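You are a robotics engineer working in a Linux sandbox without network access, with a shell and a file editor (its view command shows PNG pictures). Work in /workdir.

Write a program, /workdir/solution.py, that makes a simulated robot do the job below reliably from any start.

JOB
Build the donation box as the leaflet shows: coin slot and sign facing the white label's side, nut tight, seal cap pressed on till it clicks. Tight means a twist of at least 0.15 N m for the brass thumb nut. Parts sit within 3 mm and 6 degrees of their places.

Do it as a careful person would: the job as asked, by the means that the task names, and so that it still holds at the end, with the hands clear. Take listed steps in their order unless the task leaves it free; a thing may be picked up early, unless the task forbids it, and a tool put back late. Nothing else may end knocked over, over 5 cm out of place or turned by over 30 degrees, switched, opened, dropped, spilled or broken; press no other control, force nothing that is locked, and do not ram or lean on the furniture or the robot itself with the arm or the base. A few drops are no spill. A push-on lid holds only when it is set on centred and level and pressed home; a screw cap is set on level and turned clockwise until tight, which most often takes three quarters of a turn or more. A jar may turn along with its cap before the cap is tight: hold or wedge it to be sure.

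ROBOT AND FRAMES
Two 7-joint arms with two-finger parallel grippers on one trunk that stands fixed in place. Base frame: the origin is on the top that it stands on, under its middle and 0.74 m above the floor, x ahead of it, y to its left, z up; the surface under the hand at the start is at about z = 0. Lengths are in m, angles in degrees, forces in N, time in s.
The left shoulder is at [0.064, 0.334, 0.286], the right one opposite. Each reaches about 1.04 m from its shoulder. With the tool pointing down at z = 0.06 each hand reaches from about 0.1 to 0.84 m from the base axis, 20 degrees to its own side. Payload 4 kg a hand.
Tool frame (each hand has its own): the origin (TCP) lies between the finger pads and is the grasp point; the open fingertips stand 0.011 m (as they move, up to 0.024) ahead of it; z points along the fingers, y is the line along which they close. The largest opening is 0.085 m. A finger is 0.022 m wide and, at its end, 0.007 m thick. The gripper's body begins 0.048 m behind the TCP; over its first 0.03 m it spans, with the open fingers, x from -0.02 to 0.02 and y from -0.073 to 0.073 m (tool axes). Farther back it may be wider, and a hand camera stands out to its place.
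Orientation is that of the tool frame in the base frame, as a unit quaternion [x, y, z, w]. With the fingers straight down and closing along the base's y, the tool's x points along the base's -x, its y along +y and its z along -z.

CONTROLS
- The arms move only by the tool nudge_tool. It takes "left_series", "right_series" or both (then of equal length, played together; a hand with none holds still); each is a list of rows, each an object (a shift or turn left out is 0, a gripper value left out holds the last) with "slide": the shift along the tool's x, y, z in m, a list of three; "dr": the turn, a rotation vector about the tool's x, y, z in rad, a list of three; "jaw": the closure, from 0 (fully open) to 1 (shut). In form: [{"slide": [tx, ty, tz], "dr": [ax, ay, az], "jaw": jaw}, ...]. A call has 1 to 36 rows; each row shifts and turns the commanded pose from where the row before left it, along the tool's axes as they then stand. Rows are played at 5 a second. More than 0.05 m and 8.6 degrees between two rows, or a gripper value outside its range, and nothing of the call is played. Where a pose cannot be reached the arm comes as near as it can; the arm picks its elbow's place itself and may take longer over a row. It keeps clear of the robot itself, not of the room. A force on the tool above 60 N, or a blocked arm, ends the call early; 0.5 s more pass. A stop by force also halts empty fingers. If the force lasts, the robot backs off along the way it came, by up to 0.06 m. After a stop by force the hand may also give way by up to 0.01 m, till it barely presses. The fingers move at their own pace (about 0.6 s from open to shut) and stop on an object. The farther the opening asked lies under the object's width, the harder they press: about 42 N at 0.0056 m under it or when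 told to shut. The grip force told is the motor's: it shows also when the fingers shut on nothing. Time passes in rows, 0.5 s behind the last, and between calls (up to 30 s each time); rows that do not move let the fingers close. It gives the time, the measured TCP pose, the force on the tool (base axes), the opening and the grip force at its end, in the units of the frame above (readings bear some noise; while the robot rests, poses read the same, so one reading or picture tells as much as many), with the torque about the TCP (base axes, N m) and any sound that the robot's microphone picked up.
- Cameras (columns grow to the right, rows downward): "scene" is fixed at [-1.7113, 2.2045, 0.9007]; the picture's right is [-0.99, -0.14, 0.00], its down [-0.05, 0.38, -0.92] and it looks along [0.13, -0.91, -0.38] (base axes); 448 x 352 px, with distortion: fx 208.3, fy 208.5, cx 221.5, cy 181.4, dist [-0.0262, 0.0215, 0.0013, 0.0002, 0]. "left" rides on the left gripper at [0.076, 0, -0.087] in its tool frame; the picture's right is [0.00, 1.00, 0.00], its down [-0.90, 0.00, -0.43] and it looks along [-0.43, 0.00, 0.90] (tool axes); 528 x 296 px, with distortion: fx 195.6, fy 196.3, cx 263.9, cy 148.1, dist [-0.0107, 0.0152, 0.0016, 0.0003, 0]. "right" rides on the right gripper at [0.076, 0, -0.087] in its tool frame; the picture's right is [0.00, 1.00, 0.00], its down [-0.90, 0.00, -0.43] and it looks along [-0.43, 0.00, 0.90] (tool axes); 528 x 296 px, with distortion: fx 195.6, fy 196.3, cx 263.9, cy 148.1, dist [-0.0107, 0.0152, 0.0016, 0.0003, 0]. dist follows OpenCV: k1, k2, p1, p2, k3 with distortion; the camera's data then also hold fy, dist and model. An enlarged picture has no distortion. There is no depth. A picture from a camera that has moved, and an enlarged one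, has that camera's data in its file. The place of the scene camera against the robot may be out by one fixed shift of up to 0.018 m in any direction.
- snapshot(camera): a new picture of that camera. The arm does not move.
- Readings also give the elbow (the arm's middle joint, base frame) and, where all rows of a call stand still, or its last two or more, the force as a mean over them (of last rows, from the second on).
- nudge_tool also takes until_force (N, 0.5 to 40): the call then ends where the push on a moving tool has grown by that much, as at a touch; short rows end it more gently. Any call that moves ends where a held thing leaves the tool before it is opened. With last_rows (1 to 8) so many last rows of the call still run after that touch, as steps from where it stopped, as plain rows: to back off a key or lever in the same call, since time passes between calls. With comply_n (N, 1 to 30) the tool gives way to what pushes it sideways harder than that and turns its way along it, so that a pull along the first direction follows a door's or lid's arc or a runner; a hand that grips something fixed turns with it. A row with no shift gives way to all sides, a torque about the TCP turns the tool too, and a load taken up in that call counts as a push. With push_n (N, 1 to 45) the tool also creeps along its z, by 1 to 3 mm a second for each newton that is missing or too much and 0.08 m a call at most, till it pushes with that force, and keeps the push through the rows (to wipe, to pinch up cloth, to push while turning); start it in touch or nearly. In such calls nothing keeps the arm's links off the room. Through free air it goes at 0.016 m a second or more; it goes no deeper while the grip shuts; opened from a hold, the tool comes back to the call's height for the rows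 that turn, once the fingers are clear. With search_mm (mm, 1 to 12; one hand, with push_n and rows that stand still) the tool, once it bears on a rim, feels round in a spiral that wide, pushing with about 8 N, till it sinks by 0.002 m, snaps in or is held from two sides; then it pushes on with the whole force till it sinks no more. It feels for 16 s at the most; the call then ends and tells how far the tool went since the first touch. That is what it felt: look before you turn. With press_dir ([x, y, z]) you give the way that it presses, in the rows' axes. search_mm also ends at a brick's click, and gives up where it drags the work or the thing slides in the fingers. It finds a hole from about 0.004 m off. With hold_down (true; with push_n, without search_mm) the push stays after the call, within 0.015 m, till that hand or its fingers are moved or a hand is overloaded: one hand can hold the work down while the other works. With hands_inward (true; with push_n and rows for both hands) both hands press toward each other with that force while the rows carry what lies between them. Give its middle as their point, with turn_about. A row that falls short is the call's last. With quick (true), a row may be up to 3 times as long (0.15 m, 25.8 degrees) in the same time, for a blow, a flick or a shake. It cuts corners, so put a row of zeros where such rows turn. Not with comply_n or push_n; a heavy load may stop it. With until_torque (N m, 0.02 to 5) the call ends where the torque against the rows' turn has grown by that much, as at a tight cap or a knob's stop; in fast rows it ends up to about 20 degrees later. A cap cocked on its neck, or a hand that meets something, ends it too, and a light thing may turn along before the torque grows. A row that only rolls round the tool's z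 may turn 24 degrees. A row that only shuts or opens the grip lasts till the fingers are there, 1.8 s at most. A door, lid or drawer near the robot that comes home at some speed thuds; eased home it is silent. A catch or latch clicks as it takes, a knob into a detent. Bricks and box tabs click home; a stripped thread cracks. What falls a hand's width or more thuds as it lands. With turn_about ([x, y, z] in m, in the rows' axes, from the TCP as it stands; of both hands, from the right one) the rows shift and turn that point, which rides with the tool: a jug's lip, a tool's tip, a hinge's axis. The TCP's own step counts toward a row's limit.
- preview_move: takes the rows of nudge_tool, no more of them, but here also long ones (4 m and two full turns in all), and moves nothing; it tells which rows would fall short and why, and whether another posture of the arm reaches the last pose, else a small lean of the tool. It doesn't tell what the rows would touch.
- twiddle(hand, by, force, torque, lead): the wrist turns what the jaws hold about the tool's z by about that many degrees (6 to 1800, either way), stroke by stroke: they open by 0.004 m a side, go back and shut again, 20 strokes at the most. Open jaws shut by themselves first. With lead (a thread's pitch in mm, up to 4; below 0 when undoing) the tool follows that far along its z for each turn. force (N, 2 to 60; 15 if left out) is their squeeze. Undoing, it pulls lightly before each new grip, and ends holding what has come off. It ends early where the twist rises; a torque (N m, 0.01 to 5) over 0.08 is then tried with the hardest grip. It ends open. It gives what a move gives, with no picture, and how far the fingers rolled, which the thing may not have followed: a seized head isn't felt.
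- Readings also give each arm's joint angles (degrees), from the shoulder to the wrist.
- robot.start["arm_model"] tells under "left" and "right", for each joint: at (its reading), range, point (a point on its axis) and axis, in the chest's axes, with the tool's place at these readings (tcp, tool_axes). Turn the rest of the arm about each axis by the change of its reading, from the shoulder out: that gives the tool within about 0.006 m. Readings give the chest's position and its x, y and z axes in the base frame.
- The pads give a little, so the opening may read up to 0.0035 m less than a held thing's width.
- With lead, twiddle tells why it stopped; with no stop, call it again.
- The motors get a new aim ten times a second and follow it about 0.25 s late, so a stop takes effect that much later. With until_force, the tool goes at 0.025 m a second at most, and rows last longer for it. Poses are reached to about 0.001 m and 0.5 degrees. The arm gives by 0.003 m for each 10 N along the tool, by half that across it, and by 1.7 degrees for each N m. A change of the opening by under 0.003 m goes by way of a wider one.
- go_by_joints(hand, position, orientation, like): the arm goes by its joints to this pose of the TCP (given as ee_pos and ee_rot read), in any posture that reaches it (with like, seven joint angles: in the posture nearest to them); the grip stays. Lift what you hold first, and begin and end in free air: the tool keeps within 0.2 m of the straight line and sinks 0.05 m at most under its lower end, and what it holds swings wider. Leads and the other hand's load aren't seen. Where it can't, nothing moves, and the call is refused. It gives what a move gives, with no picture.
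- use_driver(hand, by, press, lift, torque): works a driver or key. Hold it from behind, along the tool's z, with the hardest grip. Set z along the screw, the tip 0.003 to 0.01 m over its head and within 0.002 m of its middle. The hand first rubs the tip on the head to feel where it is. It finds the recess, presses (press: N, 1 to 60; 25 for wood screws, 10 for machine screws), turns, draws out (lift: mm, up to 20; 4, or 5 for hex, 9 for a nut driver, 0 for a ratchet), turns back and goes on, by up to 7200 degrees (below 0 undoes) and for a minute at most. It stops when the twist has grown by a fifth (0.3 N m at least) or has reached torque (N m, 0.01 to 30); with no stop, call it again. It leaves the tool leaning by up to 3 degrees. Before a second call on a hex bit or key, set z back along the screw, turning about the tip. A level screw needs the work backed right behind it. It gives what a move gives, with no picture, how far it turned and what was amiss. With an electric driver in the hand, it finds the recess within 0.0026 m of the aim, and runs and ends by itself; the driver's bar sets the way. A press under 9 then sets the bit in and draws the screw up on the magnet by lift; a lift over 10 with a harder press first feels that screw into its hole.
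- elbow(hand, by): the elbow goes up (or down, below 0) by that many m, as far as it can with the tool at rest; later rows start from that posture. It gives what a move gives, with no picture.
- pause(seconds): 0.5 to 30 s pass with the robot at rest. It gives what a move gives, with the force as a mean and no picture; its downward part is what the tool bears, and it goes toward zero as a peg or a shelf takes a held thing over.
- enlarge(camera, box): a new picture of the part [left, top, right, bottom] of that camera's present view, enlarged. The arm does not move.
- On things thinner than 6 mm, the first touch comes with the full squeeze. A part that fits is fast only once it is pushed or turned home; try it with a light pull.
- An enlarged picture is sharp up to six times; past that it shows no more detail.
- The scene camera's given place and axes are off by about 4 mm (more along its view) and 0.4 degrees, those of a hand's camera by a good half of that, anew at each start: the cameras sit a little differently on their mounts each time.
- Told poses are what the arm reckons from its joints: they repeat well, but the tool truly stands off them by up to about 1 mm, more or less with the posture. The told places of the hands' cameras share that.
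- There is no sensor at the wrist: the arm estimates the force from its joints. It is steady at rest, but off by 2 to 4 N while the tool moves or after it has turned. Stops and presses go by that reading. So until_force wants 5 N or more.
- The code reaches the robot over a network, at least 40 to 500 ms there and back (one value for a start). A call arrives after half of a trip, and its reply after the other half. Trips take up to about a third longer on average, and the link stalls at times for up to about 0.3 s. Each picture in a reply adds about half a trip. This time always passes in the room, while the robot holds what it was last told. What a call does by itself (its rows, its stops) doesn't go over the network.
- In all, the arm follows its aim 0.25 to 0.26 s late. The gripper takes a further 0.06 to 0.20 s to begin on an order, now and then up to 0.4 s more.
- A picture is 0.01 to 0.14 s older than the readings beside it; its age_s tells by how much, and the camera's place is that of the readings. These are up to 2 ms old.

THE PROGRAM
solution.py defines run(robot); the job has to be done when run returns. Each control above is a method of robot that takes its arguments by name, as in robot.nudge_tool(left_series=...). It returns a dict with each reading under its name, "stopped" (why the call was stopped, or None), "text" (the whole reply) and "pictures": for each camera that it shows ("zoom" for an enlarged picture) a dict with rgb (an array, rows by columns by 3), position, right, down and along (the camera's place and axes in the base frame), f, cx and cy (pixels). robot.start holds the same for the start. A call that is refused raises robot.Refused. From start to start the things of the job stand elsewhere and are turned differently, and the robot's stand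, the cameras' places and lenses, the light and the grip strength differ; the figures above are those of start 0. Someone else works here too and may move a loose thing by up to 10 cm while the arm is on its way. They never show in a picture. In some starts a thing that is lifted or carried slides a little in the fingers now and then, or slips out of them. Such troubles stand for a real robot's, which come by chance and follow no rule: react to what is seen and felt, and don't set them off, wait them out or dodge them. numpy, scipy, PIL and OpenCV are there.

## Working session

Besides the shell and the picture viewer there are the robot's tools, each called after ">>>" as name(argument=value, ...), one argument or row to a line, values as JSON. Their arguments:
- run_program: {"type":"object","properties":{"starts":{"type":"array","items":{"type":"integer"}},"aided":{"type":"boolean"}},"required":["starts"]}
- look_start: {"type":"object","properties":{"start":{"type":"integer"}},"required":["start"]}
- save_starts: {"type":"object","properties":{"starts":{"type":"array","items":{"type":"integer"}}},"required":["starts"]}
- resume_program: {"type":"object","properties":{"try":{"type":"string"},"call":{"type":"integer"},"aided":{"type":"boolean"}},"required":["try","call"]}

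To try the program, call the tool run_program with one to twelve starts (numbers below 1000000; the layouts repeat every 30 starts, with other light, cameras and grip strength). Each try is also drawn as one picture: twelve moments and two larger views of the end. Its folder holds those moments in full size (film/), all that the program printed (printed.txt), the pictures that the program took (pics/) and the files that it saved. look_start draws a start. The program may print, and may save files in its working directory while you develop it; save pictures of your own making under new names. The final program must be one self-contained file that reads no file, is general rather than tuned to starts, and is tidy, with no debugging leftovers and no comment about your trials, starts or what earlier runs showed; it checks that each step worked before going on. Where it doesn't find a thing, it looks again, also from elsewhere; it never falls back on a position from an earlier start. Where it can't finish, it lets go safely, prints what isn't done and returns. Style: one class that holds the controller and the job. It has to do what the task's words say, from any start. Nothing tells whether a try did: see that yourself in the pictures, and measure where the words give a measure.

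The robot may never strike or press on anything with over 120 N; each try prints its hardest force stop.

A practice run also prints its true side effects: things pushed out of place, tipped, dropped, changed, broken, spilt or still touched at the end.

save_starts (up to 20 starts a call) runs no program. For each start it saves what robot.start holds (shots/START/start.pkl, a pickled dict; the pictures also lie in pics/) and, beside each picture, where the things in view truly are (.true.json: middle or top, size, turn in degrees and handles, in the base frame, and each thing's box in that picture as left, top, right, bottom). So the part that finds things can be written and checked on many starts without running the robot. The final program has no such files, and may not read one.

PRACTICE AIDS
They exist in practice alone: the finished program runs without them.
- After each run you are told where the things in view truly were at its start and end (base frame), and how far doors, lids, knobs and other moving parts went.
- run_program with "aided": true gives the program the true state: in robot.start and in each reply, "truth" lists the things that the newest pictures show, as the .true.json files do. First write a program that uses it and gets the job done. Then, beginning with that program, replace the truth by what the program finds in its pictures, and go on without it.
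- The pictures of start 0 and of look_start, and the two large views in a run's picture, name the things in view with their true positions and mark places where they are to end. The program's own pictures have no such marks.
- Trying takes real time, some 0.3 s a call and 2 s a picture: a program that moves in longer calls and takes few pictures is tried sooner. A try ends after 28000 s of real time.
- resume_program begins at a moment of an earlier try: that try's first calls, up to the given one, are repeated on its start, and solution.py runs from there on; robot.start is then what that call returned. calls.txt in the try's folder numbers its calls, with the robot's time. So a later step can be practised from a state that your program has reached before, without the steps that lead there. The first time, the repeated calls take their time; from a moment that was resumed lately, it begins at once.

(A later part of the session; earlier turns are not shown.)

View /workdir/tmp/m.png

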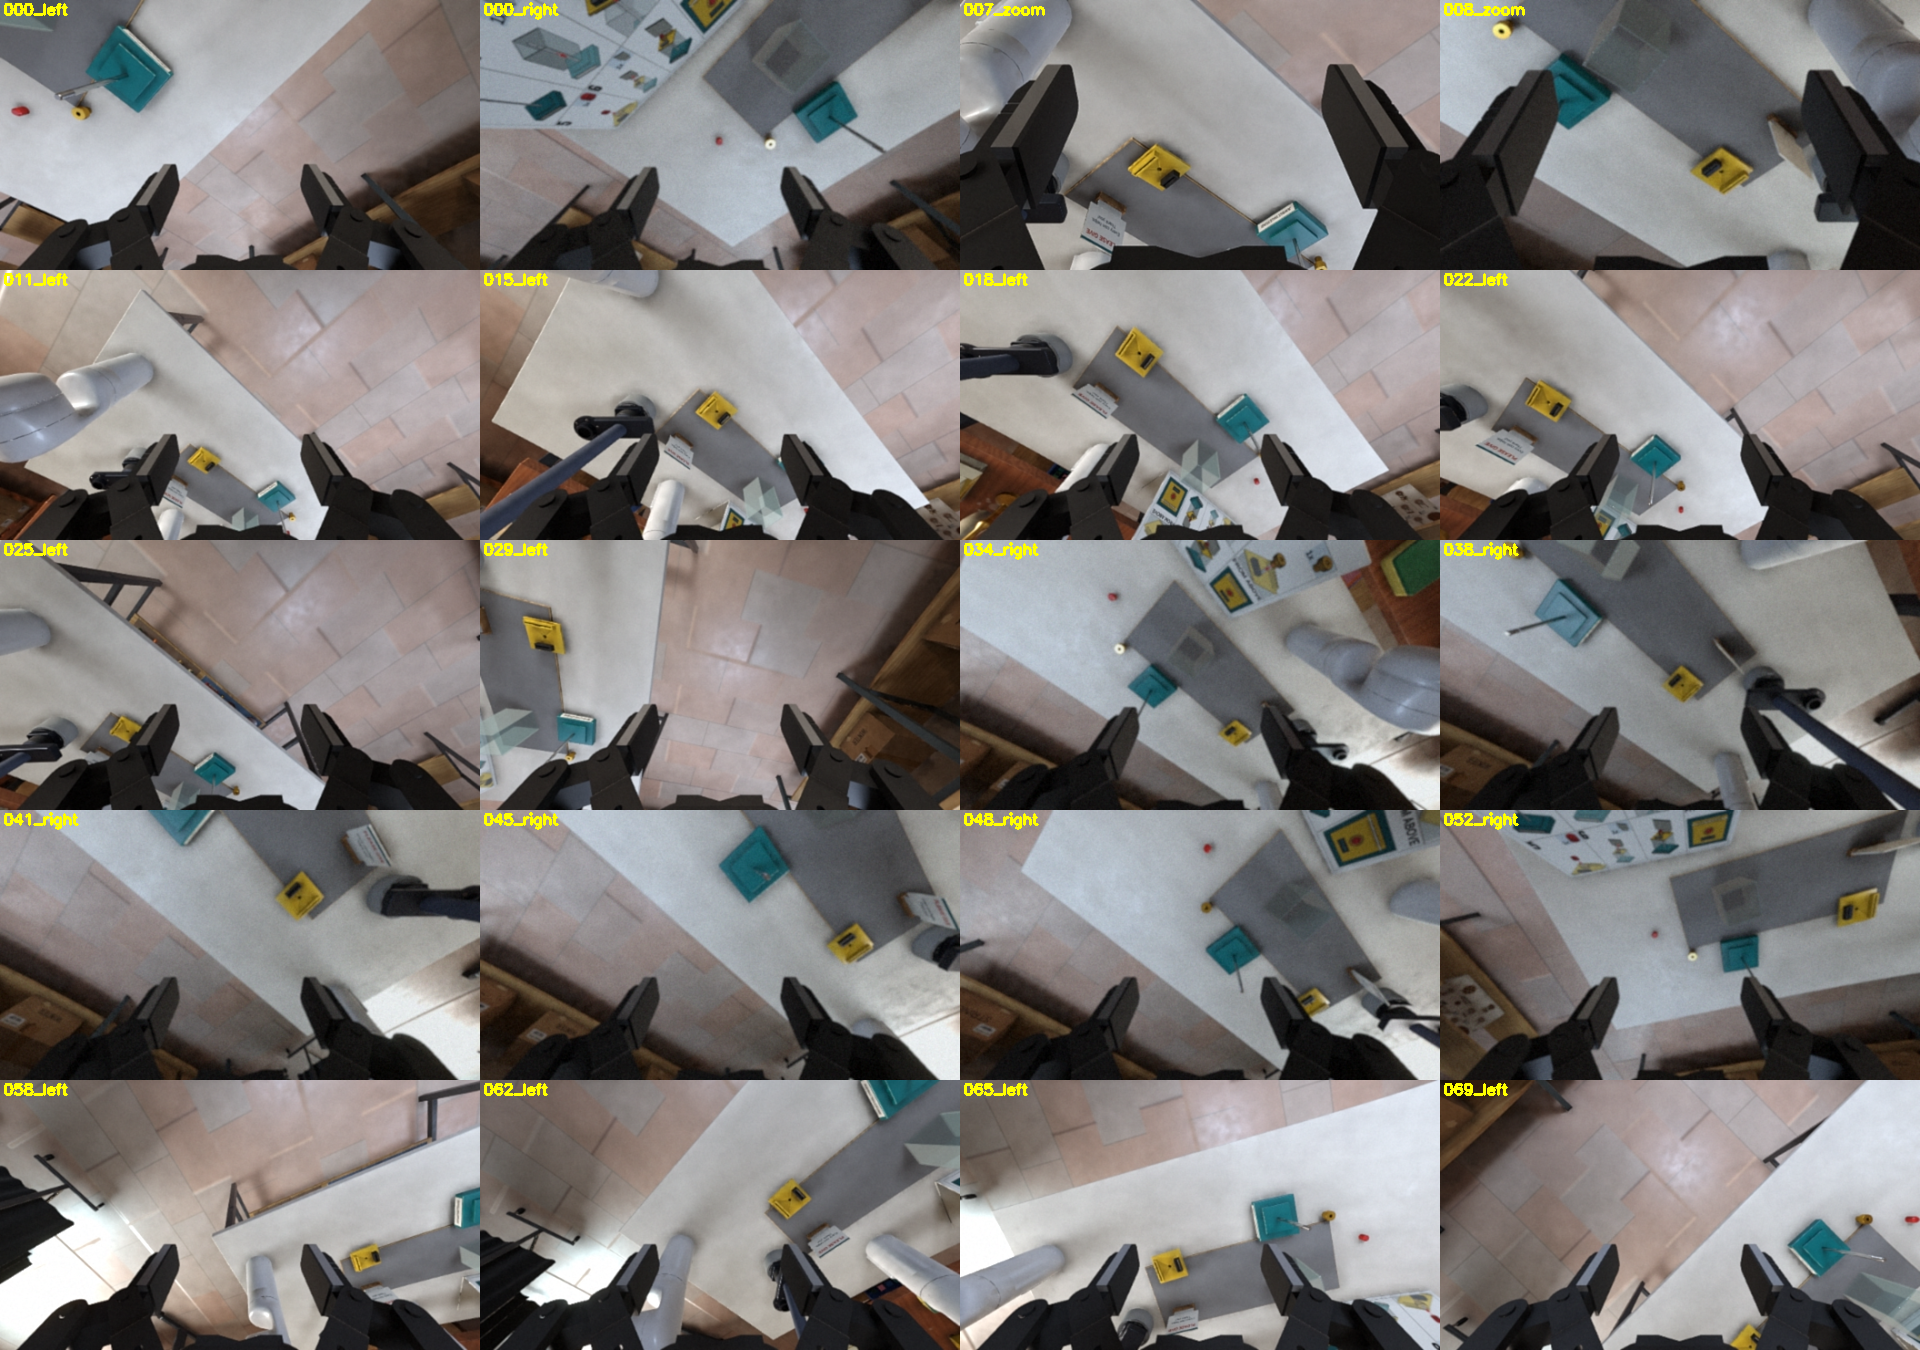

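```bash
cd /workdir; ls; ls runs | tail -20; wc -l src/*; cat src/e_find.py
```

```text
data
dev
pics
runs
shots
solution.py
src
start0
tmp
032_start16
032_start2
032_start27
032_start8
033_start33
033_start34
033_start36
033_start39
033_start44
033_start47
033_start54
034_start54
035_start54
036_start30
036_start31
036_start32
036_start35
036_start38
036_start42
036_start59
  259 src/a_geometry.py
  113 src/b_models.py
  202 src/c_motion.py
  353 src/d_vision.py
  199 src/e_find.py
  434 src/f_job.py
 1560 total
    # Looking for things

    def survey(self, stations):
        """Looks the table over with the free hands and finds the things whose place is not known."""
        views = []
        self.go_home(*self.free_hands())
        for hand in self.free_hands():
            shots = [self.picture(hand) for x, y, z, yaw, lean in stations
                     if self.travel(hand, shift(x, SIDE[hand] * y, z) @ down(SIDE[hand] * yaw, lean))]
            self.go_home(hand)
            if shots:
                self.balance(hand, [picture for picture, _ in shots])
                views += [self.view(hand, *shot) for shot in shots]
        for name in ("leaflet", "board", "base", "lid", "case", "sign", "nut", "cap"):
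            if name == "sign" and "board" in self.loose and "stand" not in self.loose:
                self.find_stand(views)
            if name not in self.placed():
                best = self.search(name, views, self.resting_places(name, (430, -50), 650), MODELS[name].rests)[0]
                if best.good:
                    self.loose[name] = best.pose

    def find_stand(self, views):
        """Sees at which end of the board the sign stands, and which way it faces."""
        found = []
        for end, face in product(turns((0, 360, 180)), repeat=2):
            stand = self.loose["board"] @ end @ STAND_ON_BOARD
            found.append((self.fit("sign", stand @ face, views, (3, 3, 1), 2), stand))
        sign, stand = max(found, key=lambda item: item[0].score)
        if sign.good:
            self.loose.update(sign=sign.pose, stand=stand)

    def vantages(self, hand, name, earlier):
        """Tool poses from which a hand sees a part, and the cost of each; it is low where the view
        adds much to those from the earlier eyes."""
        model, pose = MODELS[name], self.placed()[name]
        target = apply(pose, [model.middle])[0]
        screens = np.concatenate([self.solids("board", *self.group(name, pose)), self.arm(OTHER[hand])])
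        stands = [(140, 0, 410), (220, 0, 410), (300, 0, 410), (300, 0, 330), (380, 0, 400)]
        eyes = np.vstack([*apply(turns((0, 360, 15)), stands) + (*target[:2], 0), *earlier])
        count, insights = len(eyes) - len(earlier), insight(model, pose, eyes, screens)
        merits = 0.8 * np.linalg.slogdet(insights + insights[count:].sum(0) + 0.005 * np.eye(6))[1]
        for eye, merit in zip(eyes[:count], merits):
            front = -pose[:3, 1] @ unit(eye - target) if model.mark else 0
            merit += 3 * max(front, 0) + min([40] + [angle(eye - target, other - target) for other in earlier]) / 20
            for yaw in range(0, 360, 30):
                x, y, z = unit(target - eye) @ down(yaw)[:3, :3]
                lean = np.degrees(np.arctan2(-x, z)) - 10
                if abs(y) < 0.55 and -35 < lean < 70:
                    tool = frame(eye) @ down(yaw, lean) @ frame(-CAMERA[:3, 3])
                    step = inv(self.aim[hand]) @ tool
                    yield tool, abs(y) + norm(step[:3, 3]) / 500 + norm(turn_of(step)) / 200 - merit

    def take_vantage(self, hands, name, earlier):
        """Brings one of these hands to where it sees a part well, and tells which hand."""
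        options = []
        for hand in hands:
            tools, costs = map(np.array, zip(*self.vantages(hand, name, earlier)))
            options += [(cost, hand, tool) for cost, tool in zip(costs + posture(hand, tools)[0], tools)]
        for cost, hand, tool in sorted(options, key=lambda option: option[0]):
            robot = np.concatenate([TRUNK, self.arm(OTHER[hand])])
            if np.isfinite(cost) and clearance(tool @ gripper(85), robot) > 45 and self.travel(hand, tool):
                return hand
        raise RuntimeError(f"no camera can get a view of the {name}")

    @staticmethod
    def surroundings(name, pose, margin):
        corners = MODELS[name].corners
        return apply(pose, corners + margin * np.sign(corners - MODELS[name].middle))

    def search_near(self, name, views, point, reach):
        """Ratings of poses round a point, best first: of the part at rest, else leaning on an edge,
        else any way up."""
        model, close = MODELS[name], self.resting_places(name, point, min(reach, 110))
        found = self.search(name, views, self.resting_places(name, point, reach), model.rests)
        leaning = np.concatenate([LEANING @ edge for edge in model.edges])
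        for turned in [leaning] + [self.any_turns(3000)] * (not model.round):
            if not any(rating.strong for rating in found):
                found += self.search(name, views, close, turned, 10, 0.75 * model.size)
        return sorted(found, key=lambda rating: (not rating.good, -rating.score))

    def examine(self, name, guess):
        """Looks closely at a part from two sides or more. Gives the views if its pose is then sure."""
        model, views, self.loose[name] = MODELS[name], [], guess
        while len(views) < 5:
            views.append(self.next_view(name, views, self.surroundings(name, self.loose[name], 15)))
            if len(views) < 2:
                continue
            found = self.search_near(name, views, apply(self.loose[name], [model.middle])[0], 5 * model.coarse)
            found.append(self.fit(name, self.loose[name], views, 3, 3))
            best = max(found, key=lambda rating: (rating.good, rating.score))
            if not best.good:
                del self.loose[name]
                return None
            self.loose[name] = best.pose
            rivals = [rating.score for rating in found if max(deviation(model, rating.pose, best.pose)) > 15]
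            if best.plain and max(rivals, default=0) < best.score - 0.04 and (not model.mark or best.marks > 0.15):
                break
        self.loose[name] = self.rested(name, self.loose[name])
        for other in [part for part in ORDER if part != name and part in self.loose]:
            if clearance(self.loose[name] @ model.solids, self.loose[other] @ MODELS[other].solids, 1) < -6:
                self.astray[other] = self.loose.pop(other)
        return views

    def rested(self, name, pose):
        """A pose raised or lowered by a few mm, so that the part just touches the table or the board."""
        points = apply(pose, MODELS[name].points)
        if "board" in self.loose:
            points[(np.abs(apply(inv(self.loose["board"]), points)[:, :2]) < (277, 107)).all(1), 2] -= BOARD_TOP
        air = points[:, 2].min()
        return shift(z=-air) @ pose if abs(air) < 6 else pose

    def next_view(self, name, views, points):
        hand = self.take_vantage(self.free_hands(), name, [view.pose[:3, 3] for view in views])
        return self.look(hand, points)

    def any_turns(self, count):
        orientations = np.tile(np.eye(4), (count, 1, 1))
        orientations[:, :3, :3] = Rotation.from_quat(self.random.normal(size=(count, 4))).as_matrix()
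        return orientations

    def guesses(self, name):
        """Where a part may be: where it was, then round about there, then anywhere on the table."""
        if name in self.loose:
            self.astray[name] = self.loose[name]
            yield self.loose[name]
        if name in self.astray:
            model, last, views, tried = MODELS[name], self.astray[name][:3, 3], [], []
            self.loose.pop(name, None)
            self.loose["patch"] = shift(*last[:2])
            for _ in range(4):
                views.append(self.next_view("patch", views, last + lattice((-170, 170), (-170, 170), [0])))
            del self.loose["patch"]
            for rating in self.search_near(name, views, last, 230):
                if len(tried) < 2 and all(deviation(model, rating.pose, pose)[0] > 30 for pose in tried):
                    tried.append(rating.pose)
                    yield rating.pose
        for stations in (FIRST_ROUND, SECOND_ROUND):
            self.survey(stations)
            if name in self.loose:
                yield self.loose[name]

    def locate(self, name):
        """Finds a part, and gives the views that show it. If that fails, all counts as it stood."""
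        known = dict(self.loose)
        try:
            for guess in self.guesses(name):
                views = self.examine(name, guess)
                if views:
                    known = self.loose
                    return views
        finally:
            self.loose = known
        raise LookupError(f"the {name} is nowhere to be seen")

    def locate_base(self):
        """Finds the base. Where it stands flat on the board or the table, its height is known."""
        before = self.loose.get("base")
        self.locate("base")
        if self.built:
            self.loose["base"] = min(self.loose["base"] @ turns((0, 360, 90)),
                                     key=lambda pose: angle(pose[:3, 0], before[:3, 0]))
        base = self.loose["base"]
        for height in (0, BOARD_TOP):
            if abs(base[2, 3] - height) < 3.4 and angle(base[:3, 2], (0, 0, 1)) < 1.5:
                self.loose["base"] = shift(*base[:2, 3], height) @ upright(base)

    def true_views(self, views):
        """Finds the box as built so far in the views, and gives them back set right by it."""
        guesses = [self.loose["base"] @ spin(z=turn) for turn in (0, -4, 4, -9, 9)]
        box = self.best_fit("base", guesses, views, (3, 3, 0.05), (0.02, 0.02, 1.5))
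        if not box.good:
            raise RuntimeError("the box is not where it was")
        self.loose["base"] = box.pose
        return box.views

    def find_in_hand(self, views):
        """Measures how the carried part sits: it can slide between the pads and swing in them."""
        held, tool = self.held, self.tool(self.held.hand)
        pads = shift(z=fingertip(held.grip.width) - 8)
        guesses = [tool @ pads @ spin(y=swing) @ inv(pads) @ held.pose for swing in (0, -15, 15, -30, 30, -50, 50)]
        part = self.best_fit(held.name, guesses, views, (5, 0.5, 5), (0.7, 5, 0.7), tool, slack=0.5)
        if not part.good:
            raise RuntimeError(f"the {held.name} cannot be made out in the hand")
        held.pose = inv(tool) @ part.pose

    def accept(self, name, views, seat):
        """Takes a part as fitted if the views show it on that seat."""
        model, seat = MODELS[name], inv(self.loose["base"]) @ seat
        views = self.true_views(views)
        base = self.loose["base"]
        part = max((self.fit(name, base @ seat @ shift(z=height), views, 2.5, 2.5, slack=0.3) for height in (0, 7)),
                   key=lambda rating: rating.score)
        distance, turn = deviation(model, part.pose, base @ seat)
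        if not part.good or part.marks < -0.2 or distance > model.leeway or turn > (8 if model.round else 4.5):
            return False
        self.loose.pop(name, None)
        self.built[name] = seat if model.round else inv(base) @ part.pose
        return True
```

```bash
cd /workdir; cat src/d_vision.py; cat dev/off.py; cat dev/o4.py
```

```text
    # Pictures

    def picture(self, hand, points=None):
        """The whole picture of a hand's camera, or an enlarged one that has these points in it."""
        if points is None:
            picture = self.call("snapshot", camera=hand)["pictures"][hand]
        else:
            lens = SimpleNamespace(pose=self.tool(hand) @ CAMERA @ self.mount[hand], **vars(LENS))
            pixels = np.clip(project(lens, points), 0, 2 * LENS.centre)
            half = LENS.centre * np.clip(((np.ptp(pixels, axis=0) / 2 + 6) / LENS.centre).max(), 0.17, 1)
            middle = np.clip((pixels.min(0) + pixels.max(0)) / 2, half, 2 * LENS.centre - half)
            box = np.round([*middle - half, *middle + half]).astype(int).tolist()
            picture = self.call("enlarge", camera=hand, box=box)["pictures"]["zoom"]
        return picture, np.concatenate([self.arm(hand)[:9], self.arm(OTHER[hand])])

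    def view(self, hand, picture, screens):
        """A picture made ready for measuring; screens are the boxes round the arms in it."""
        rgb = picture["rgb"]
        focal = np.array([picture["f"], picture.get("fy", picture["f"])])
        centre = np.array([picture["cx"], picture["cy"]]) - 0.5
        if "dist" in picture:
            lens = np.array([[focal[0], 0, centre[0]], [0, focal[1], centre[1]], [0, 0, 1]])
            maps = cv2.initUndistortRectifyMap(lens, np.array(picture["dist"]), None, lens,
                                               rgb.shape[1::-1], cv2.CV_32FC1)
            rgb = cv2.remap(rgb, *maps, cv2.INTER_LINEAR, borderMode=cv2.BORDER_REPLICATE)
        pose = frame(np.multiply(picture["position"], 1000))
        axes = np.column_stack([picture[axis] for axis in ("right", "down", "along")])
        pose[:3, :3] = Rotation.from_matrix(axes).as_matrix()
        rgb = np.float32(rgb / self.white[hand])
        mix = np.float32([[0.33, 0.7, 0.35], [0.33, -0.7, 0.35], [0.33, 0, -0.7]])
        return SimpleNamespace(pose=pose @ self.mount[hand], focal=focal, centre=centre, rgb=rgb,
                               channels=rgb @ mix, screens=screens, cache={})

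    def look(self, hand, points):
        return self.view(hand, *self.picture(hand, points))

    def calibrate(self, hand):
        """Finds how the camera sits on its mount from where it sees the open fingers."""
        tool = self.tool(hand)
        view = self.look(hand, apply(tool, 1.05 * MODELS["fingers"].corners))
        view.screens = view.screens[:0]
        fitted = self.fit("fingers", tool, [view], (2.5, 2.5, 4), 0.2, tool, slack=0.01)
        if fitted.good:
            self.mount[hand] = inv(view.pose) @ tool @ inv(fitted.pose) @ view.pose

    def balance(self, hand, pictures):
        """Takes the camera's colour cast from the brightest quarter of what it saw."""
        pixels = np.vstack([picture["rgb"][:170].reshape(-1, 3) for picture in pictures])
        least = pixels.min(1)
        bright = pixels[(least >= np.percentile(least, 75)) & (pixels.max(1) < 250)]
        if len(bright):
            self.white[hand] = np.median(bright, 0) / np.median(bright, 0).mean()

    @staticmethod
    def smoothed(view, sigma):
        """The blurred picture and the gradient that its grain has."""
        sigma = min((0.8, 1.0, 1.5, 2.5), key=lambda size: abs(size - sigma))
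        if sigma not in view.cache:
            image = cv2.GaussianBlur(view.channels, (0, 0), sigma)
            grain = np.percentile(norm(np.diff(image[::3], axis=1), axis=2), 35)
            view.cache[sigma] = image, max(float(grain), 0.1 / sigma)
        return view.cache[sigma]

    @staticmethod
    def colour_maps(view):
        """How much each pixel has of each of COLOURS, from 0 to 1."""
        if "colours" not in view.cache:
            image = cv2.GaussianBlur(view.rgb, (0, 0), 0.8)
            top = image.max(2) + 8
            green, warm = (image[..., 1] - image[..., 0]) / top, (image[..., 1] - image[..., 2]) / top
            light = top / np.percentile(top, 85)
            plain = 0.17 - np.hypot(green, warm)
            paper = cv2.morphologyEx(image[..., 1], cv2.MORPH_CLOSE, np.ones((11, 11), np.uint8)) + 8
            ink = cv2.blur(1 - (image[..., 1] + 8) / paper, (3, 3))
            view.cache["colours"] = np.clip(0.5 + np.array([
                np.minimum(green - 0.2, 0.2 - warm) / 0.15,
                np.minimum(np.minimum(warm - 0.25, green + 0.47), 0.05 - green) / 0.15,
                np.minimum(-green - 0.35, 0.11 - np.abs(warm)) / 0.1,
                (0.42 - light) / 0.2,
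                np.minimum(plain, light - 0.25) / 0.1,
                np.minimum(plain, -0.02 - warm) / 0.04,
                (ink - 0.07) / 0.08]), 0, 1)
        return view.cache["colours"]

    def evidence(self, view, cell):
        """Coarse maps of what speaks for an edge in each of eight directions, and for each colour."""
        image, grain = self.smoothed(view, 1.0 if cell < 6 else 1.5)
        across, along = np.gradient(image, axis=(1, 0))
        slopes = np.array([norm(np.float32(np.cos(a)) * along - np.float32(np.sin(a)) * across, axis=2)
                           for a in np.arange(8) * np.pi / 8])
        steepest = slopes.max(0) + 1e-6
        strength = np.maximum(steepest / grain - 1.5, 0)
        layers = []
        for edge in strength / (strength + 3) * (slopes / steepest) ** 16:
            edge = cv2.dilate(cv2.blur(edge, (3, 3)), np.ones((cell | 1, cell | 1), np.uint8))
            layers.append(edge - cv2.blur(edge, (8 * cell + 1, 8 * cell + 1)) - 0.03)
        layers += list(0.5 * self.colour_maps(view) - 0.25)
        return np.float32([cv2.blur(layer, (cell, cell)) for layer in layers])

    @staticmethod
    def unscreened(view, level, screens):
        """A map that is 0 where something known hides what lies at that height."""
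        height, width = view.rgb.shape[:2]
        pixels = lattice(np.arange(2, height, 4), np.arange(2, width, 4))[:, ::-1]
        rays = np.c_[(pixels - view.centre) / view.focal, np.ones(len(pixels))] @ view.pose[:3, :3].T
        eye = view.pose[:3, 3]
        ends = eye + rays * np.minimum((eye[2] - level) / np.maximum(-rays[:, 2:], 1e-3), 3000)
        free = np.float32(~blocked(eye, ends, np.concatenate([view.screens, screens])))
        free = cv2.resize(free.reshape(height // 4, -1), (width, height))
        free[[0, -1]] = free[:, [0, -1]] = 0
        return free

    # Finding parts

    def scan(self, model, view, places, turned, screens, height):
        """Scores from a view for the model at each of the places and in each of the turned poses."""
        distance = norm(np.median(places, 0) - view.pose[:3, 3])
        maps = self.evidence(view, int(np.clip(round(model.coarse * view.focal[0] / distance), 1, 24)))
        maps *= self.unscreened(view, np.median(places[:, 2]) + height, screens)
        tiles = np.unique(places[:, :2] // (20 * model.coarse), axis=0, return_inverse=True)[1].ravel()
        scores = np.zeros((len(places), len(turned)), np.float32)
        for tile, first in product(range(tiles.max() + 1), range(0, len(turned), 20)):
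            batch = slice(first, first + 20)
            scores[tiles == tile, batch] = self.match(model, view, maps, places[tiles == tile], turned[batch])
        return scores

    @staticmethod
    def match(model, view, maps, places, turned):
        """The mean evidence under a model's edges and spots, for places that lie close together."""
        inward, here, (height, width) = inv(view.pose), places.mean(0), maps.shape[1:]
        if (np.abs(project(view, apply(turned, model.corners) + here) - (width / 2, height / 2))
                > (width, height)).any(-1).all():
            return 0
        every = max(1, int(1.5 * model.coarse / model.step))
        eyes = apply(inv(turned), [view.pose[:3, 3] - here])[:, 0]
        points, tangents, shown = outline(model, eyes)
        points, shown = apply(turned, points[:, ::every]), shown[:, ::every]
        ahead = points + tangents[::every] @ turned[:, :3, :3].swapaxes(1, 2)
        run = project(view, ahead + here) - project(view, points + here)
        seen = exposed(model, model.spots, eyes)
        weight = np.hstack([mask / np.maximum(mask.sum(1, keepdims=True), 1) for mask in (shown, seen)])
        layer = np.hstack([np.round(np.arctan2(run[..., 1], run[..., 0]) * 8 / np.pi) % 8,
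                           np.broadcast_to(8 + model.colours, seen.shape)])
        points = np.concatenate([points, apply(turned, model.spots)], 1) @ inward[:3, :3].T
        used = weight > 0
        x, y, z = (np.float32(a)[:, None] + np.float32(b)
                   for a, b in zip(points[used].T, apply(inward, places).T))
        z = np.maximum(z, 1)
        (fx, fy), (cx, cy) = view.focal.tolist(), view.centre.tolist()
        row = np.clip(y / z * fy + cy, 0, height - 1).astype(np.int32)
        row += np.int32(layer[used] * height)[:, None]
        found = maps.take(row * width + np.clip(x / z * fx + cx, 0, width - 1).astype(np.int32))
        found *= np.float32(weight[used])[:, None]
        return np.add.reduceat(found, np.r_[0, used.sum(1).cumsum()[:-1]]).T

    def likely_places(self, model, views, places, screens):
        """Those of the places over which the views show most of the model's colour."""
        votes = np.zeros(len(places))
        for view in views:
            colour = cv2.blur(self.colour_maps(view)[COLOURS.index(model.colour)], (2, 2))
            colour = (0.5 * colour - 0.25) * self.unscreened(view, np.median(places[:, 2]) + 12, screens)
            pixels = project(view, places + (0, 0, min(model.middle[2], 15))) + 0.5
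            column, row = np.clip(pixels, 0, np.array(colour.shape[::-1]) - 1).astype(int).T
            votes += np.clip(colour[row, column], -0.1, 1)
        best = np.argsort(-votes)[:1200]
        return places[best[votes[best] >= min(votes.max() / 2, votes.max())]]

    def search(self, name, views, places, orientations, count=6, height=12):
        """Ratings of the best few poses of a thing over these places, best first. What is hidden at
        that height over the places does not count."""
        model, members = MODELS[name], self.group(name, np.eye(4))
        screens = self.solids("board", *members)
        levels = [places[places[:, 2] // 60 == level] for level in np.unique(places[:, 2] // 60)]
        if model.colour and len(members) == 1:
            levels = [self.likely_places(model, views, level, screens) for level in levels]
        turned = orientations @ frame(-model.middle)
        turned[:, 2, 3] -= apply(turned, model.points)[..., 2].min(1)
        places, scores = np.vstack(levels), np.vstack([
            sum(self.scan(model, view, level, turned, screens, height) for view in views) for level in levels])
        others = np.concatenate([TABLE, self.solids(name, "trunk", "stand", "base", *self.built)])
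        found, step, rock = [], 0.7 * model.coarse, model.rock
        for rows in [len(levels[0])] * count + [len(places)] * (3 if len(levels) > 1 else 0):
            place, turn = np.unravel_index(scores[:rows].argmax(), scores.shape)
            alike = deviation(model, turned, turned[turn])[1] < 35
            scores[np.ix_(norm(places - places[place], axis=1) < model.size / 3, alike)] = -np.inf
            rating = self.fit(name, frame(places[place]) @ turned[turn], views, (step, step, rock), (rock, rock, 4))
            rating.good &= rating.strong or clearance(rating.pose @ model.solids, others, 1) > -10
            found.append(rating)
        return sorted(found, key=lambda rating: (not rating.good, -rating.score))

    def edge_samples(self, poses, view):
        """The edge points that a view can show, their pixels and normals, and their share of all."""
        eye, samples, total = view.pose[:3, 3], [], 0
        for name, pose in poses.items():
            points, tangents, shown = outline(MODELS[name], apply(inv(pose), [eye]))
            both = np.hstack([apply(pose, points[shown]), tangents[shown[0]] @ pose[:3, :3].T])
            samples.append(both[self.in_sight(view, both[:, :3], self.screens(name, poses))])
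            total += len(both)
        points, tangents = np.hsplit(np.vstack(samples), 2)
        pixels = project(view, points)
        run = project(view, points + 0.1 * tangents) - pixels
        return points, pixels, unit(run[:, ::-1] * (1, -1)), len(points) / max(total, 1)

    @staticmethod
    def in_sight(view, points, screens):
        pixels, eye = project(view, points), view.pose[:3, 3]
        keep = (pixels > 2).all(1) & (pixels < np.array(view.rgb.shape[1::-1]) - 3).all(1)
        near = points[keep] + 4 * unit(eye - points[keep])
        keep[keep] = ~blocked(eye, near, np.concatenate([view.screens, screens]))
        return keep

    def edges_near(self, view, pixels, normals, reach, sigma):
        """Offsets along the normals and weights of the four strongest edges near each pixel."""
        image, grain = self.smoothed(view, sigma)
        step = max(0.5, sigma / 2)
        count = int(np.ceil(reach / step)) + 2
        offsets = np.arange(-count, count + 1) * step
        line = pixels[:, None] + normals[:, None] * offsets[:, None]
        aside = normals[:, None, ::-1] * (-1, 1) * max(1, sigma)
        profile = sum(cv2.remap(image, np.float32(line + k * aside), None, cv2.INTER_LINEAR,
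                                borderMode=cv2.BORDER_REPLICATE) for k in range(-2, 3)) / 5
        slope = norm(profile[:, 2:] - profile[:, :-2], axis=2) / (2 * step * grain)
        before, here, after = slope[:, :-2], slope[:, 1:-1], slope[:, 2:]
        peaks = np.where((here > before) & (here >= after), np.maximum(here - 1.2, 0), 0)
        bend = np.minimum(before - 2 * here + after, -1e-9)
        offsets = offsets[2:-2] + step * np.clip(0.5 * (before - after) / bend, -1, 1)
        best = np.argsort(-peaks, 1)[:, :4]
        peaks = np.take_along_axis(peaks, best, 1)
        return np.take_along_axis(offsets, best, 1), peaks / (peaks + 3)

    def best_fit(self, name, guesses, *arguments, **options):
        """The best of the fits from several guesses; the first that is plainly right will do."""
        found = []
        for guess in guesses:
            found.append(self.fit(name, guess, *arguments, **options))
            if found[-1].plain:
                break
        return max(found, key=lambda rating: rating.score)

    def fit(self, name, guess, views, spread, swing, axes=np.eye(4), slack=1.0):
        """Moves a thing from a guessed pose until its edges lie on those in the views, and rates
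        that. The guess is good to about spread along and swing about the axes. Each view may be a
        little askew; the rating holds them set right."""
        poses = self.group(name, guess)
        pivot = np.mean([apply(pose, [MODELS[part].middle])[0] for part, pose in poses.items()], 0)
        ranges = np.array([norm(view.pose[:3, 3] - pivot) for view in views])
        askew = slack * np.maximum(0.5, 0.004 * ranges) * [view.focal[0] for view in views] / ranges
        sigma = np.r_[np.broadcast_to(spread, 3), np.broadcast_to(swing, 3), np.repeat(askew, 2)]
        state, scale, axes = np.zeros(len(sigma)), 1.0, axes[:3, :3]
        middle, trued = pivot, [copy(view) for view in views]
        for level in range(7):
            terms, finest = [], True
            for index, view in enumerate(trued):
                points, pixels, normals, _ = self.edge_samples(poses, view)
                if len(points) < 5:
                    continue
                local = apply(inv(view.pose), points)
                gain = normals * view.focal / local[:, 2:]
                gain = np.c_[gain, -(gain * local[:, :2]).sum(1) / local[:, 2]] @ view.pose[:3, :3].T
                slope = np.zeros((len(points), len(sigma)))
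                slope[:, :6] = np.c_[gain @ axes, np.radians(np.cross(points - middle, gain)) @ axes]
                slope[:, 6 + 2 * index:8 + 2 * index] = normals
                slope *= sigma
                doubt = scale * np.sqrt((slope ** 2).sum(1).mean())
                width = max(0.8, doubt / 4)
                finest &= doubt < 1.5
                offsets, weights = self.edges_near(view, pixels, normals, max(3, 2.5 * doubt),
                                                   np.clip(width / 2.5, 0.8, 2.5))
                terms.append((slope / width, offsets / width, weights))
            if not terms:
                break
            state += self.best_step(*(np.float32(np.vstack(term)) for term in zip(*terms)), state, scale,
                                    500 if level < 2 else 50)
            change = state * sigma
            middle = pivot + axes @ change[:3]
            poses = self.group(name, frame(middle, axes @ change[3:6]) @ frame(-pivot) @ guess)
            for view, original, slip in zip(trued, views, change[6:].reshape(-1, 2)):
                view.centre = original.centre + slip
            if finest:
                break
            scale /= 2.5
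        return self.rate(poses[name], poses, trued)

    def best_step(self, slope, offsets, weights, state, scale, tries):
        """The step that brings most model points on to an edge, climbed to from random starts."""
        slope, offsets, weights = (part[::len(slope) // 3000 + 1] for part in (slope, offsets, weights))
        prior, rows = len(slope) / 150, np.arange(len(slope))

        def matches(steps, width):
            misses = (steps @ slope.T)[:, None] - offsets.T
            return weights.T * np.exp(-0.5 / width ** 2 * misses ** 2)

        def ranked(steps, width):
            gain = matches(steps, width).max(1).sum(1) - 0.5 * prior * ((steps + state) ** 2).sum(1)
            return steps[np.argsort(-gain)]

        steps = np.float32(self.random.normal(size=(tries, len(state))) * scale)
        steps[0] = steps[:tries // 2, 6:] = 0
        steps = ranked(steps, 1.5)[:2 + tries // 30]
        for width in (2, 2, 1.5, 1.5, 1, 1, 1, 1):
            match = matches(steps, width)
            aim, pull = offsets[rows, match.argmax(1)], match.max(1) / width ** 2
            curve = (pull[:, None] * slope.T) @ slope + prior * np.eye(len(state))
            steps = np.float32(np.linalg.solve(curve, ((pull * aim) @ slope - prior * state)[..., None])[..., 0])
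        return ranked(steps, 1)[0]

    def rate(self, found, poses, views):
        """How well the poses of a group agree with the views: in edges, colours and marks."""
        edges, spots, shown = [], [np.zeros((0, 3))], 0.0
        for view in views:
            _, pixels, normals, share = self.edge_samples(poses, view)
            if len(pixels) < 5:
                continue
            offsets, weights = self.edges_near(view, pixels, normals, 3, 0.8)
            edges += list((weights * np.exp(-0.5 * offsets ** 2)).max(1))
            shown += share
            for name, pose in poses.items():
                model = MODELS[name]
                eye, points = apply(inv(pose), [view.pose[:3, 3]]), apply(pose, model.spots)
                facing = (unit(eye - model.spots) * model.normals).sum(1) - 0.15
                keep = (facing > 0) & exposed(model, model.spots, eye)[0]
                keep &= self.in_sight(view, points, self.screens(name, poses))
                column, row = np.round(project(view, points[keep])).astype(int).T
                spots.append(np.c_[self.colour_maps(view)[model.colours[keep], row, column], facing[keep],
                                   np.array(COLOURS)[model.colours[keep]] == model.mark])
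        match, weight, marked = np.vstack(spots).T
        edges = np.mean(edges) if edges else 0.0
        colours = (match @ weight + 0.7) / (weight.sum() + 1)
        marks = (match - 0.5) @ (weight * marked) / (weight @ marked + 1)
        margin = edges - (MODELS[next(iter(poses))].sure if len(poses) == 1 else 0.4)
        good = margin > 0 and colours > 0.55 and shown > 0.15
        return SimpleNamespace(pose=found, views=views, good=good, plain=good and margin > 0.09,
                               strong=good and margin > 0.15, marks=marks,
                               score=(edges + 0.5 * colours + 0.3 * marks) * min(1, 2 * shown))

    def resting_places(self, name, near, reach):
        """A grid of places round a point: on the table or the board, and on top of what is there."""
        steps = np.arange(-reach, reach + 1, MODELS[name].coarse)
        ground = lattice(near[0] + steps, near[1] + steps, [0])
        ground = ground[(ground[:, 0] > -100) & (ground[:, 0] < 950)]
        places = [ground.copy()]
        for other, pose in self.placed().items():
            for solid in pose @ MODELS[other].solids if other not in (name, "leaflet") else ():
                top = solid[2, 3] + np.abs(solid[2, :3]).sum()
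                over = blocked(np.array([*solid[:2, 3], 2e4]), ground, solid[None])
                if other == "board":
                    places[0][over, 2] = BOARD_TOP
                elif name in ORDER:
                    places.append(ground[over] + (0, 0, top))
        if name in ORDER and "base" in self.loose and norm(self.loose["base"][:2, 3] - near[:2]) < reach + 40:
            places.append(apply(self.loose["base"], lattice([-3, 3], [-3, 3], range(24, 180, 4))))
        return np.vstack(places)

import os; os.environ['OMP_NUM_THREADS']=os.environ['OPENBLAS_NUM_THREADS']='1'
import pickle,time,sys,glob
src=''.join(open(f).read() for f in sorted(glob.glob('/workdir/src/?_*.py'))); src=src.replace('min(1, 2 * shown))','min(1, 2 * shown), edges=edges, colours=colours, shown=shown)'); open('/workdir/tmp/final.py','w').write(src)
exec(compile(src,'/workdir/tmp/final.py','exec'))
cv2.setNumThreads(1); np.set_printoptions(suppress=True,precision=2,linewidth=150)
KEY=dict(board='board',leaflet='leaflet',base='box base',case='coin case',lid='slot lid',nut='thumb',cap='seal cap',sign='appeal')
def T(t,k): return [v for n,v in t.items() if KEY[k] in n][0]
def setpose(J,h,M,gap=85):
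    J.reading[h+'_ee_pos']=M[:3,3]/1000; J.reading[h+'_ee_rot']=Rotation.from_matrix(M[:3,:3]).as_quat(); J.reading[h+'_finger_gap']=gap/1000
def home(h): return PARKED[h]
def new():
    r=SimpleNamespace(reading={})
    for h in SIDE: setpose(r,h,home(h))
    return DonationBox(SimpleNamespace(start=r.reading))
def truepose(t,k):
    o=T(t,k); c=np.array(o['centre'])*1000
    if k=='leaflet': return frame((*c[:2],0))@spin(z=o['yaw'])@shift(y=-96.5)@spin(x=60)
    if k=='board': return frame((*c[:2],0))@spin(z=o['yaw'])
    return frame(c)@spin(z=o['yaw'])@spin(x=o['tilt'] if o['tilt']>20 else 0)@frame(-MODELS[k].middle)
def draw(J,v,poses,s=1,im=None,col=(0,0,255)):
    if im is None: im=cv2.resize(v.rgb.clip(0,255).astype(np.uint8)[...,::-1],None,fx=s,fy=s,interpolation=cv2.INTER_CUBIC)
    for a in ((J.edge_samples(poses,v)[1]+0.5)*s-0.5): cv2.circle(im,tuple(np.round(a*16).astype(int)),10,col,-1,cv2.LINE_AA,4)
    return im
def err(k,pose,t):
    o=T(t,k); m=MODELS[k]; c=apply(pose,[m.middle])[0]
    yaw=np.degrees(np.arctan2(pose[1,0],pose[0,0])); per=dict(board=180,case=90,nut=1,cap=1).get(k,360)
    tilt=np.degrees(np.arccos(np.clip(pose[2,2],-1,1)))
    return np.round(c-np.array(o['centre'])*1000,1),round((yaw-o['yaw']+per/2)%per-per/2,1),round(tilt-o['tilt'],1)
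def loadv(f,J=None):
    d=pickle.load(open(f,'rb')); J=J or new(); J.mount[d['hand']]=d['mount']; J.white[d['hand']]=d['white']; J.loose,J.built,J.held,J.reading=d['loose'],d['built'],d['held'],d['reading']
    return J,J.view(d['hand'],d['picture'],d['screens']),d
exec(open('dev/off.py').read())
import resource
fs=sorted(glob.glob(glob.glob(f'runs/{sys.argv[1]}*')[0]+'/v*.pkl')); last=pickle.load(open(fs[14],'rb')); J=new(); views=[]
for f in fs[2:14]:
    d=pickle.load(open(f,'rb')); h=d['hand']
    if h not in J.__dict__.setdefault('_b',set()):
        J._b.add(h); J.balance(h,[p['picture'] for p in [pickle.load(open(g,'rb')) for g in fs[2:14]] if p['hand']==h])
    J.mount[h]=d['mount']; views.append(J.view(h,d['picture'],d['screens']))
t=d['truth']
for name in ("leaflet", "board", "base", "lid", "case", "sign", "nut", "cap"):
    t0=time.time()
    if name=='sign': J.find_stand(views)
    if name not in J.loose:
        b=J.search(name, views, J.resting_places(name, (430, -50), 650), MODELS[name].rests)[0]; J.loose[name]=b.pose
    print(name,b.good,round(b.score,2),*err(name,J.loose[name],t),round(time.time()-t0,1),resource.getrusage(0).ru_maxrss//1000,'MB')
```

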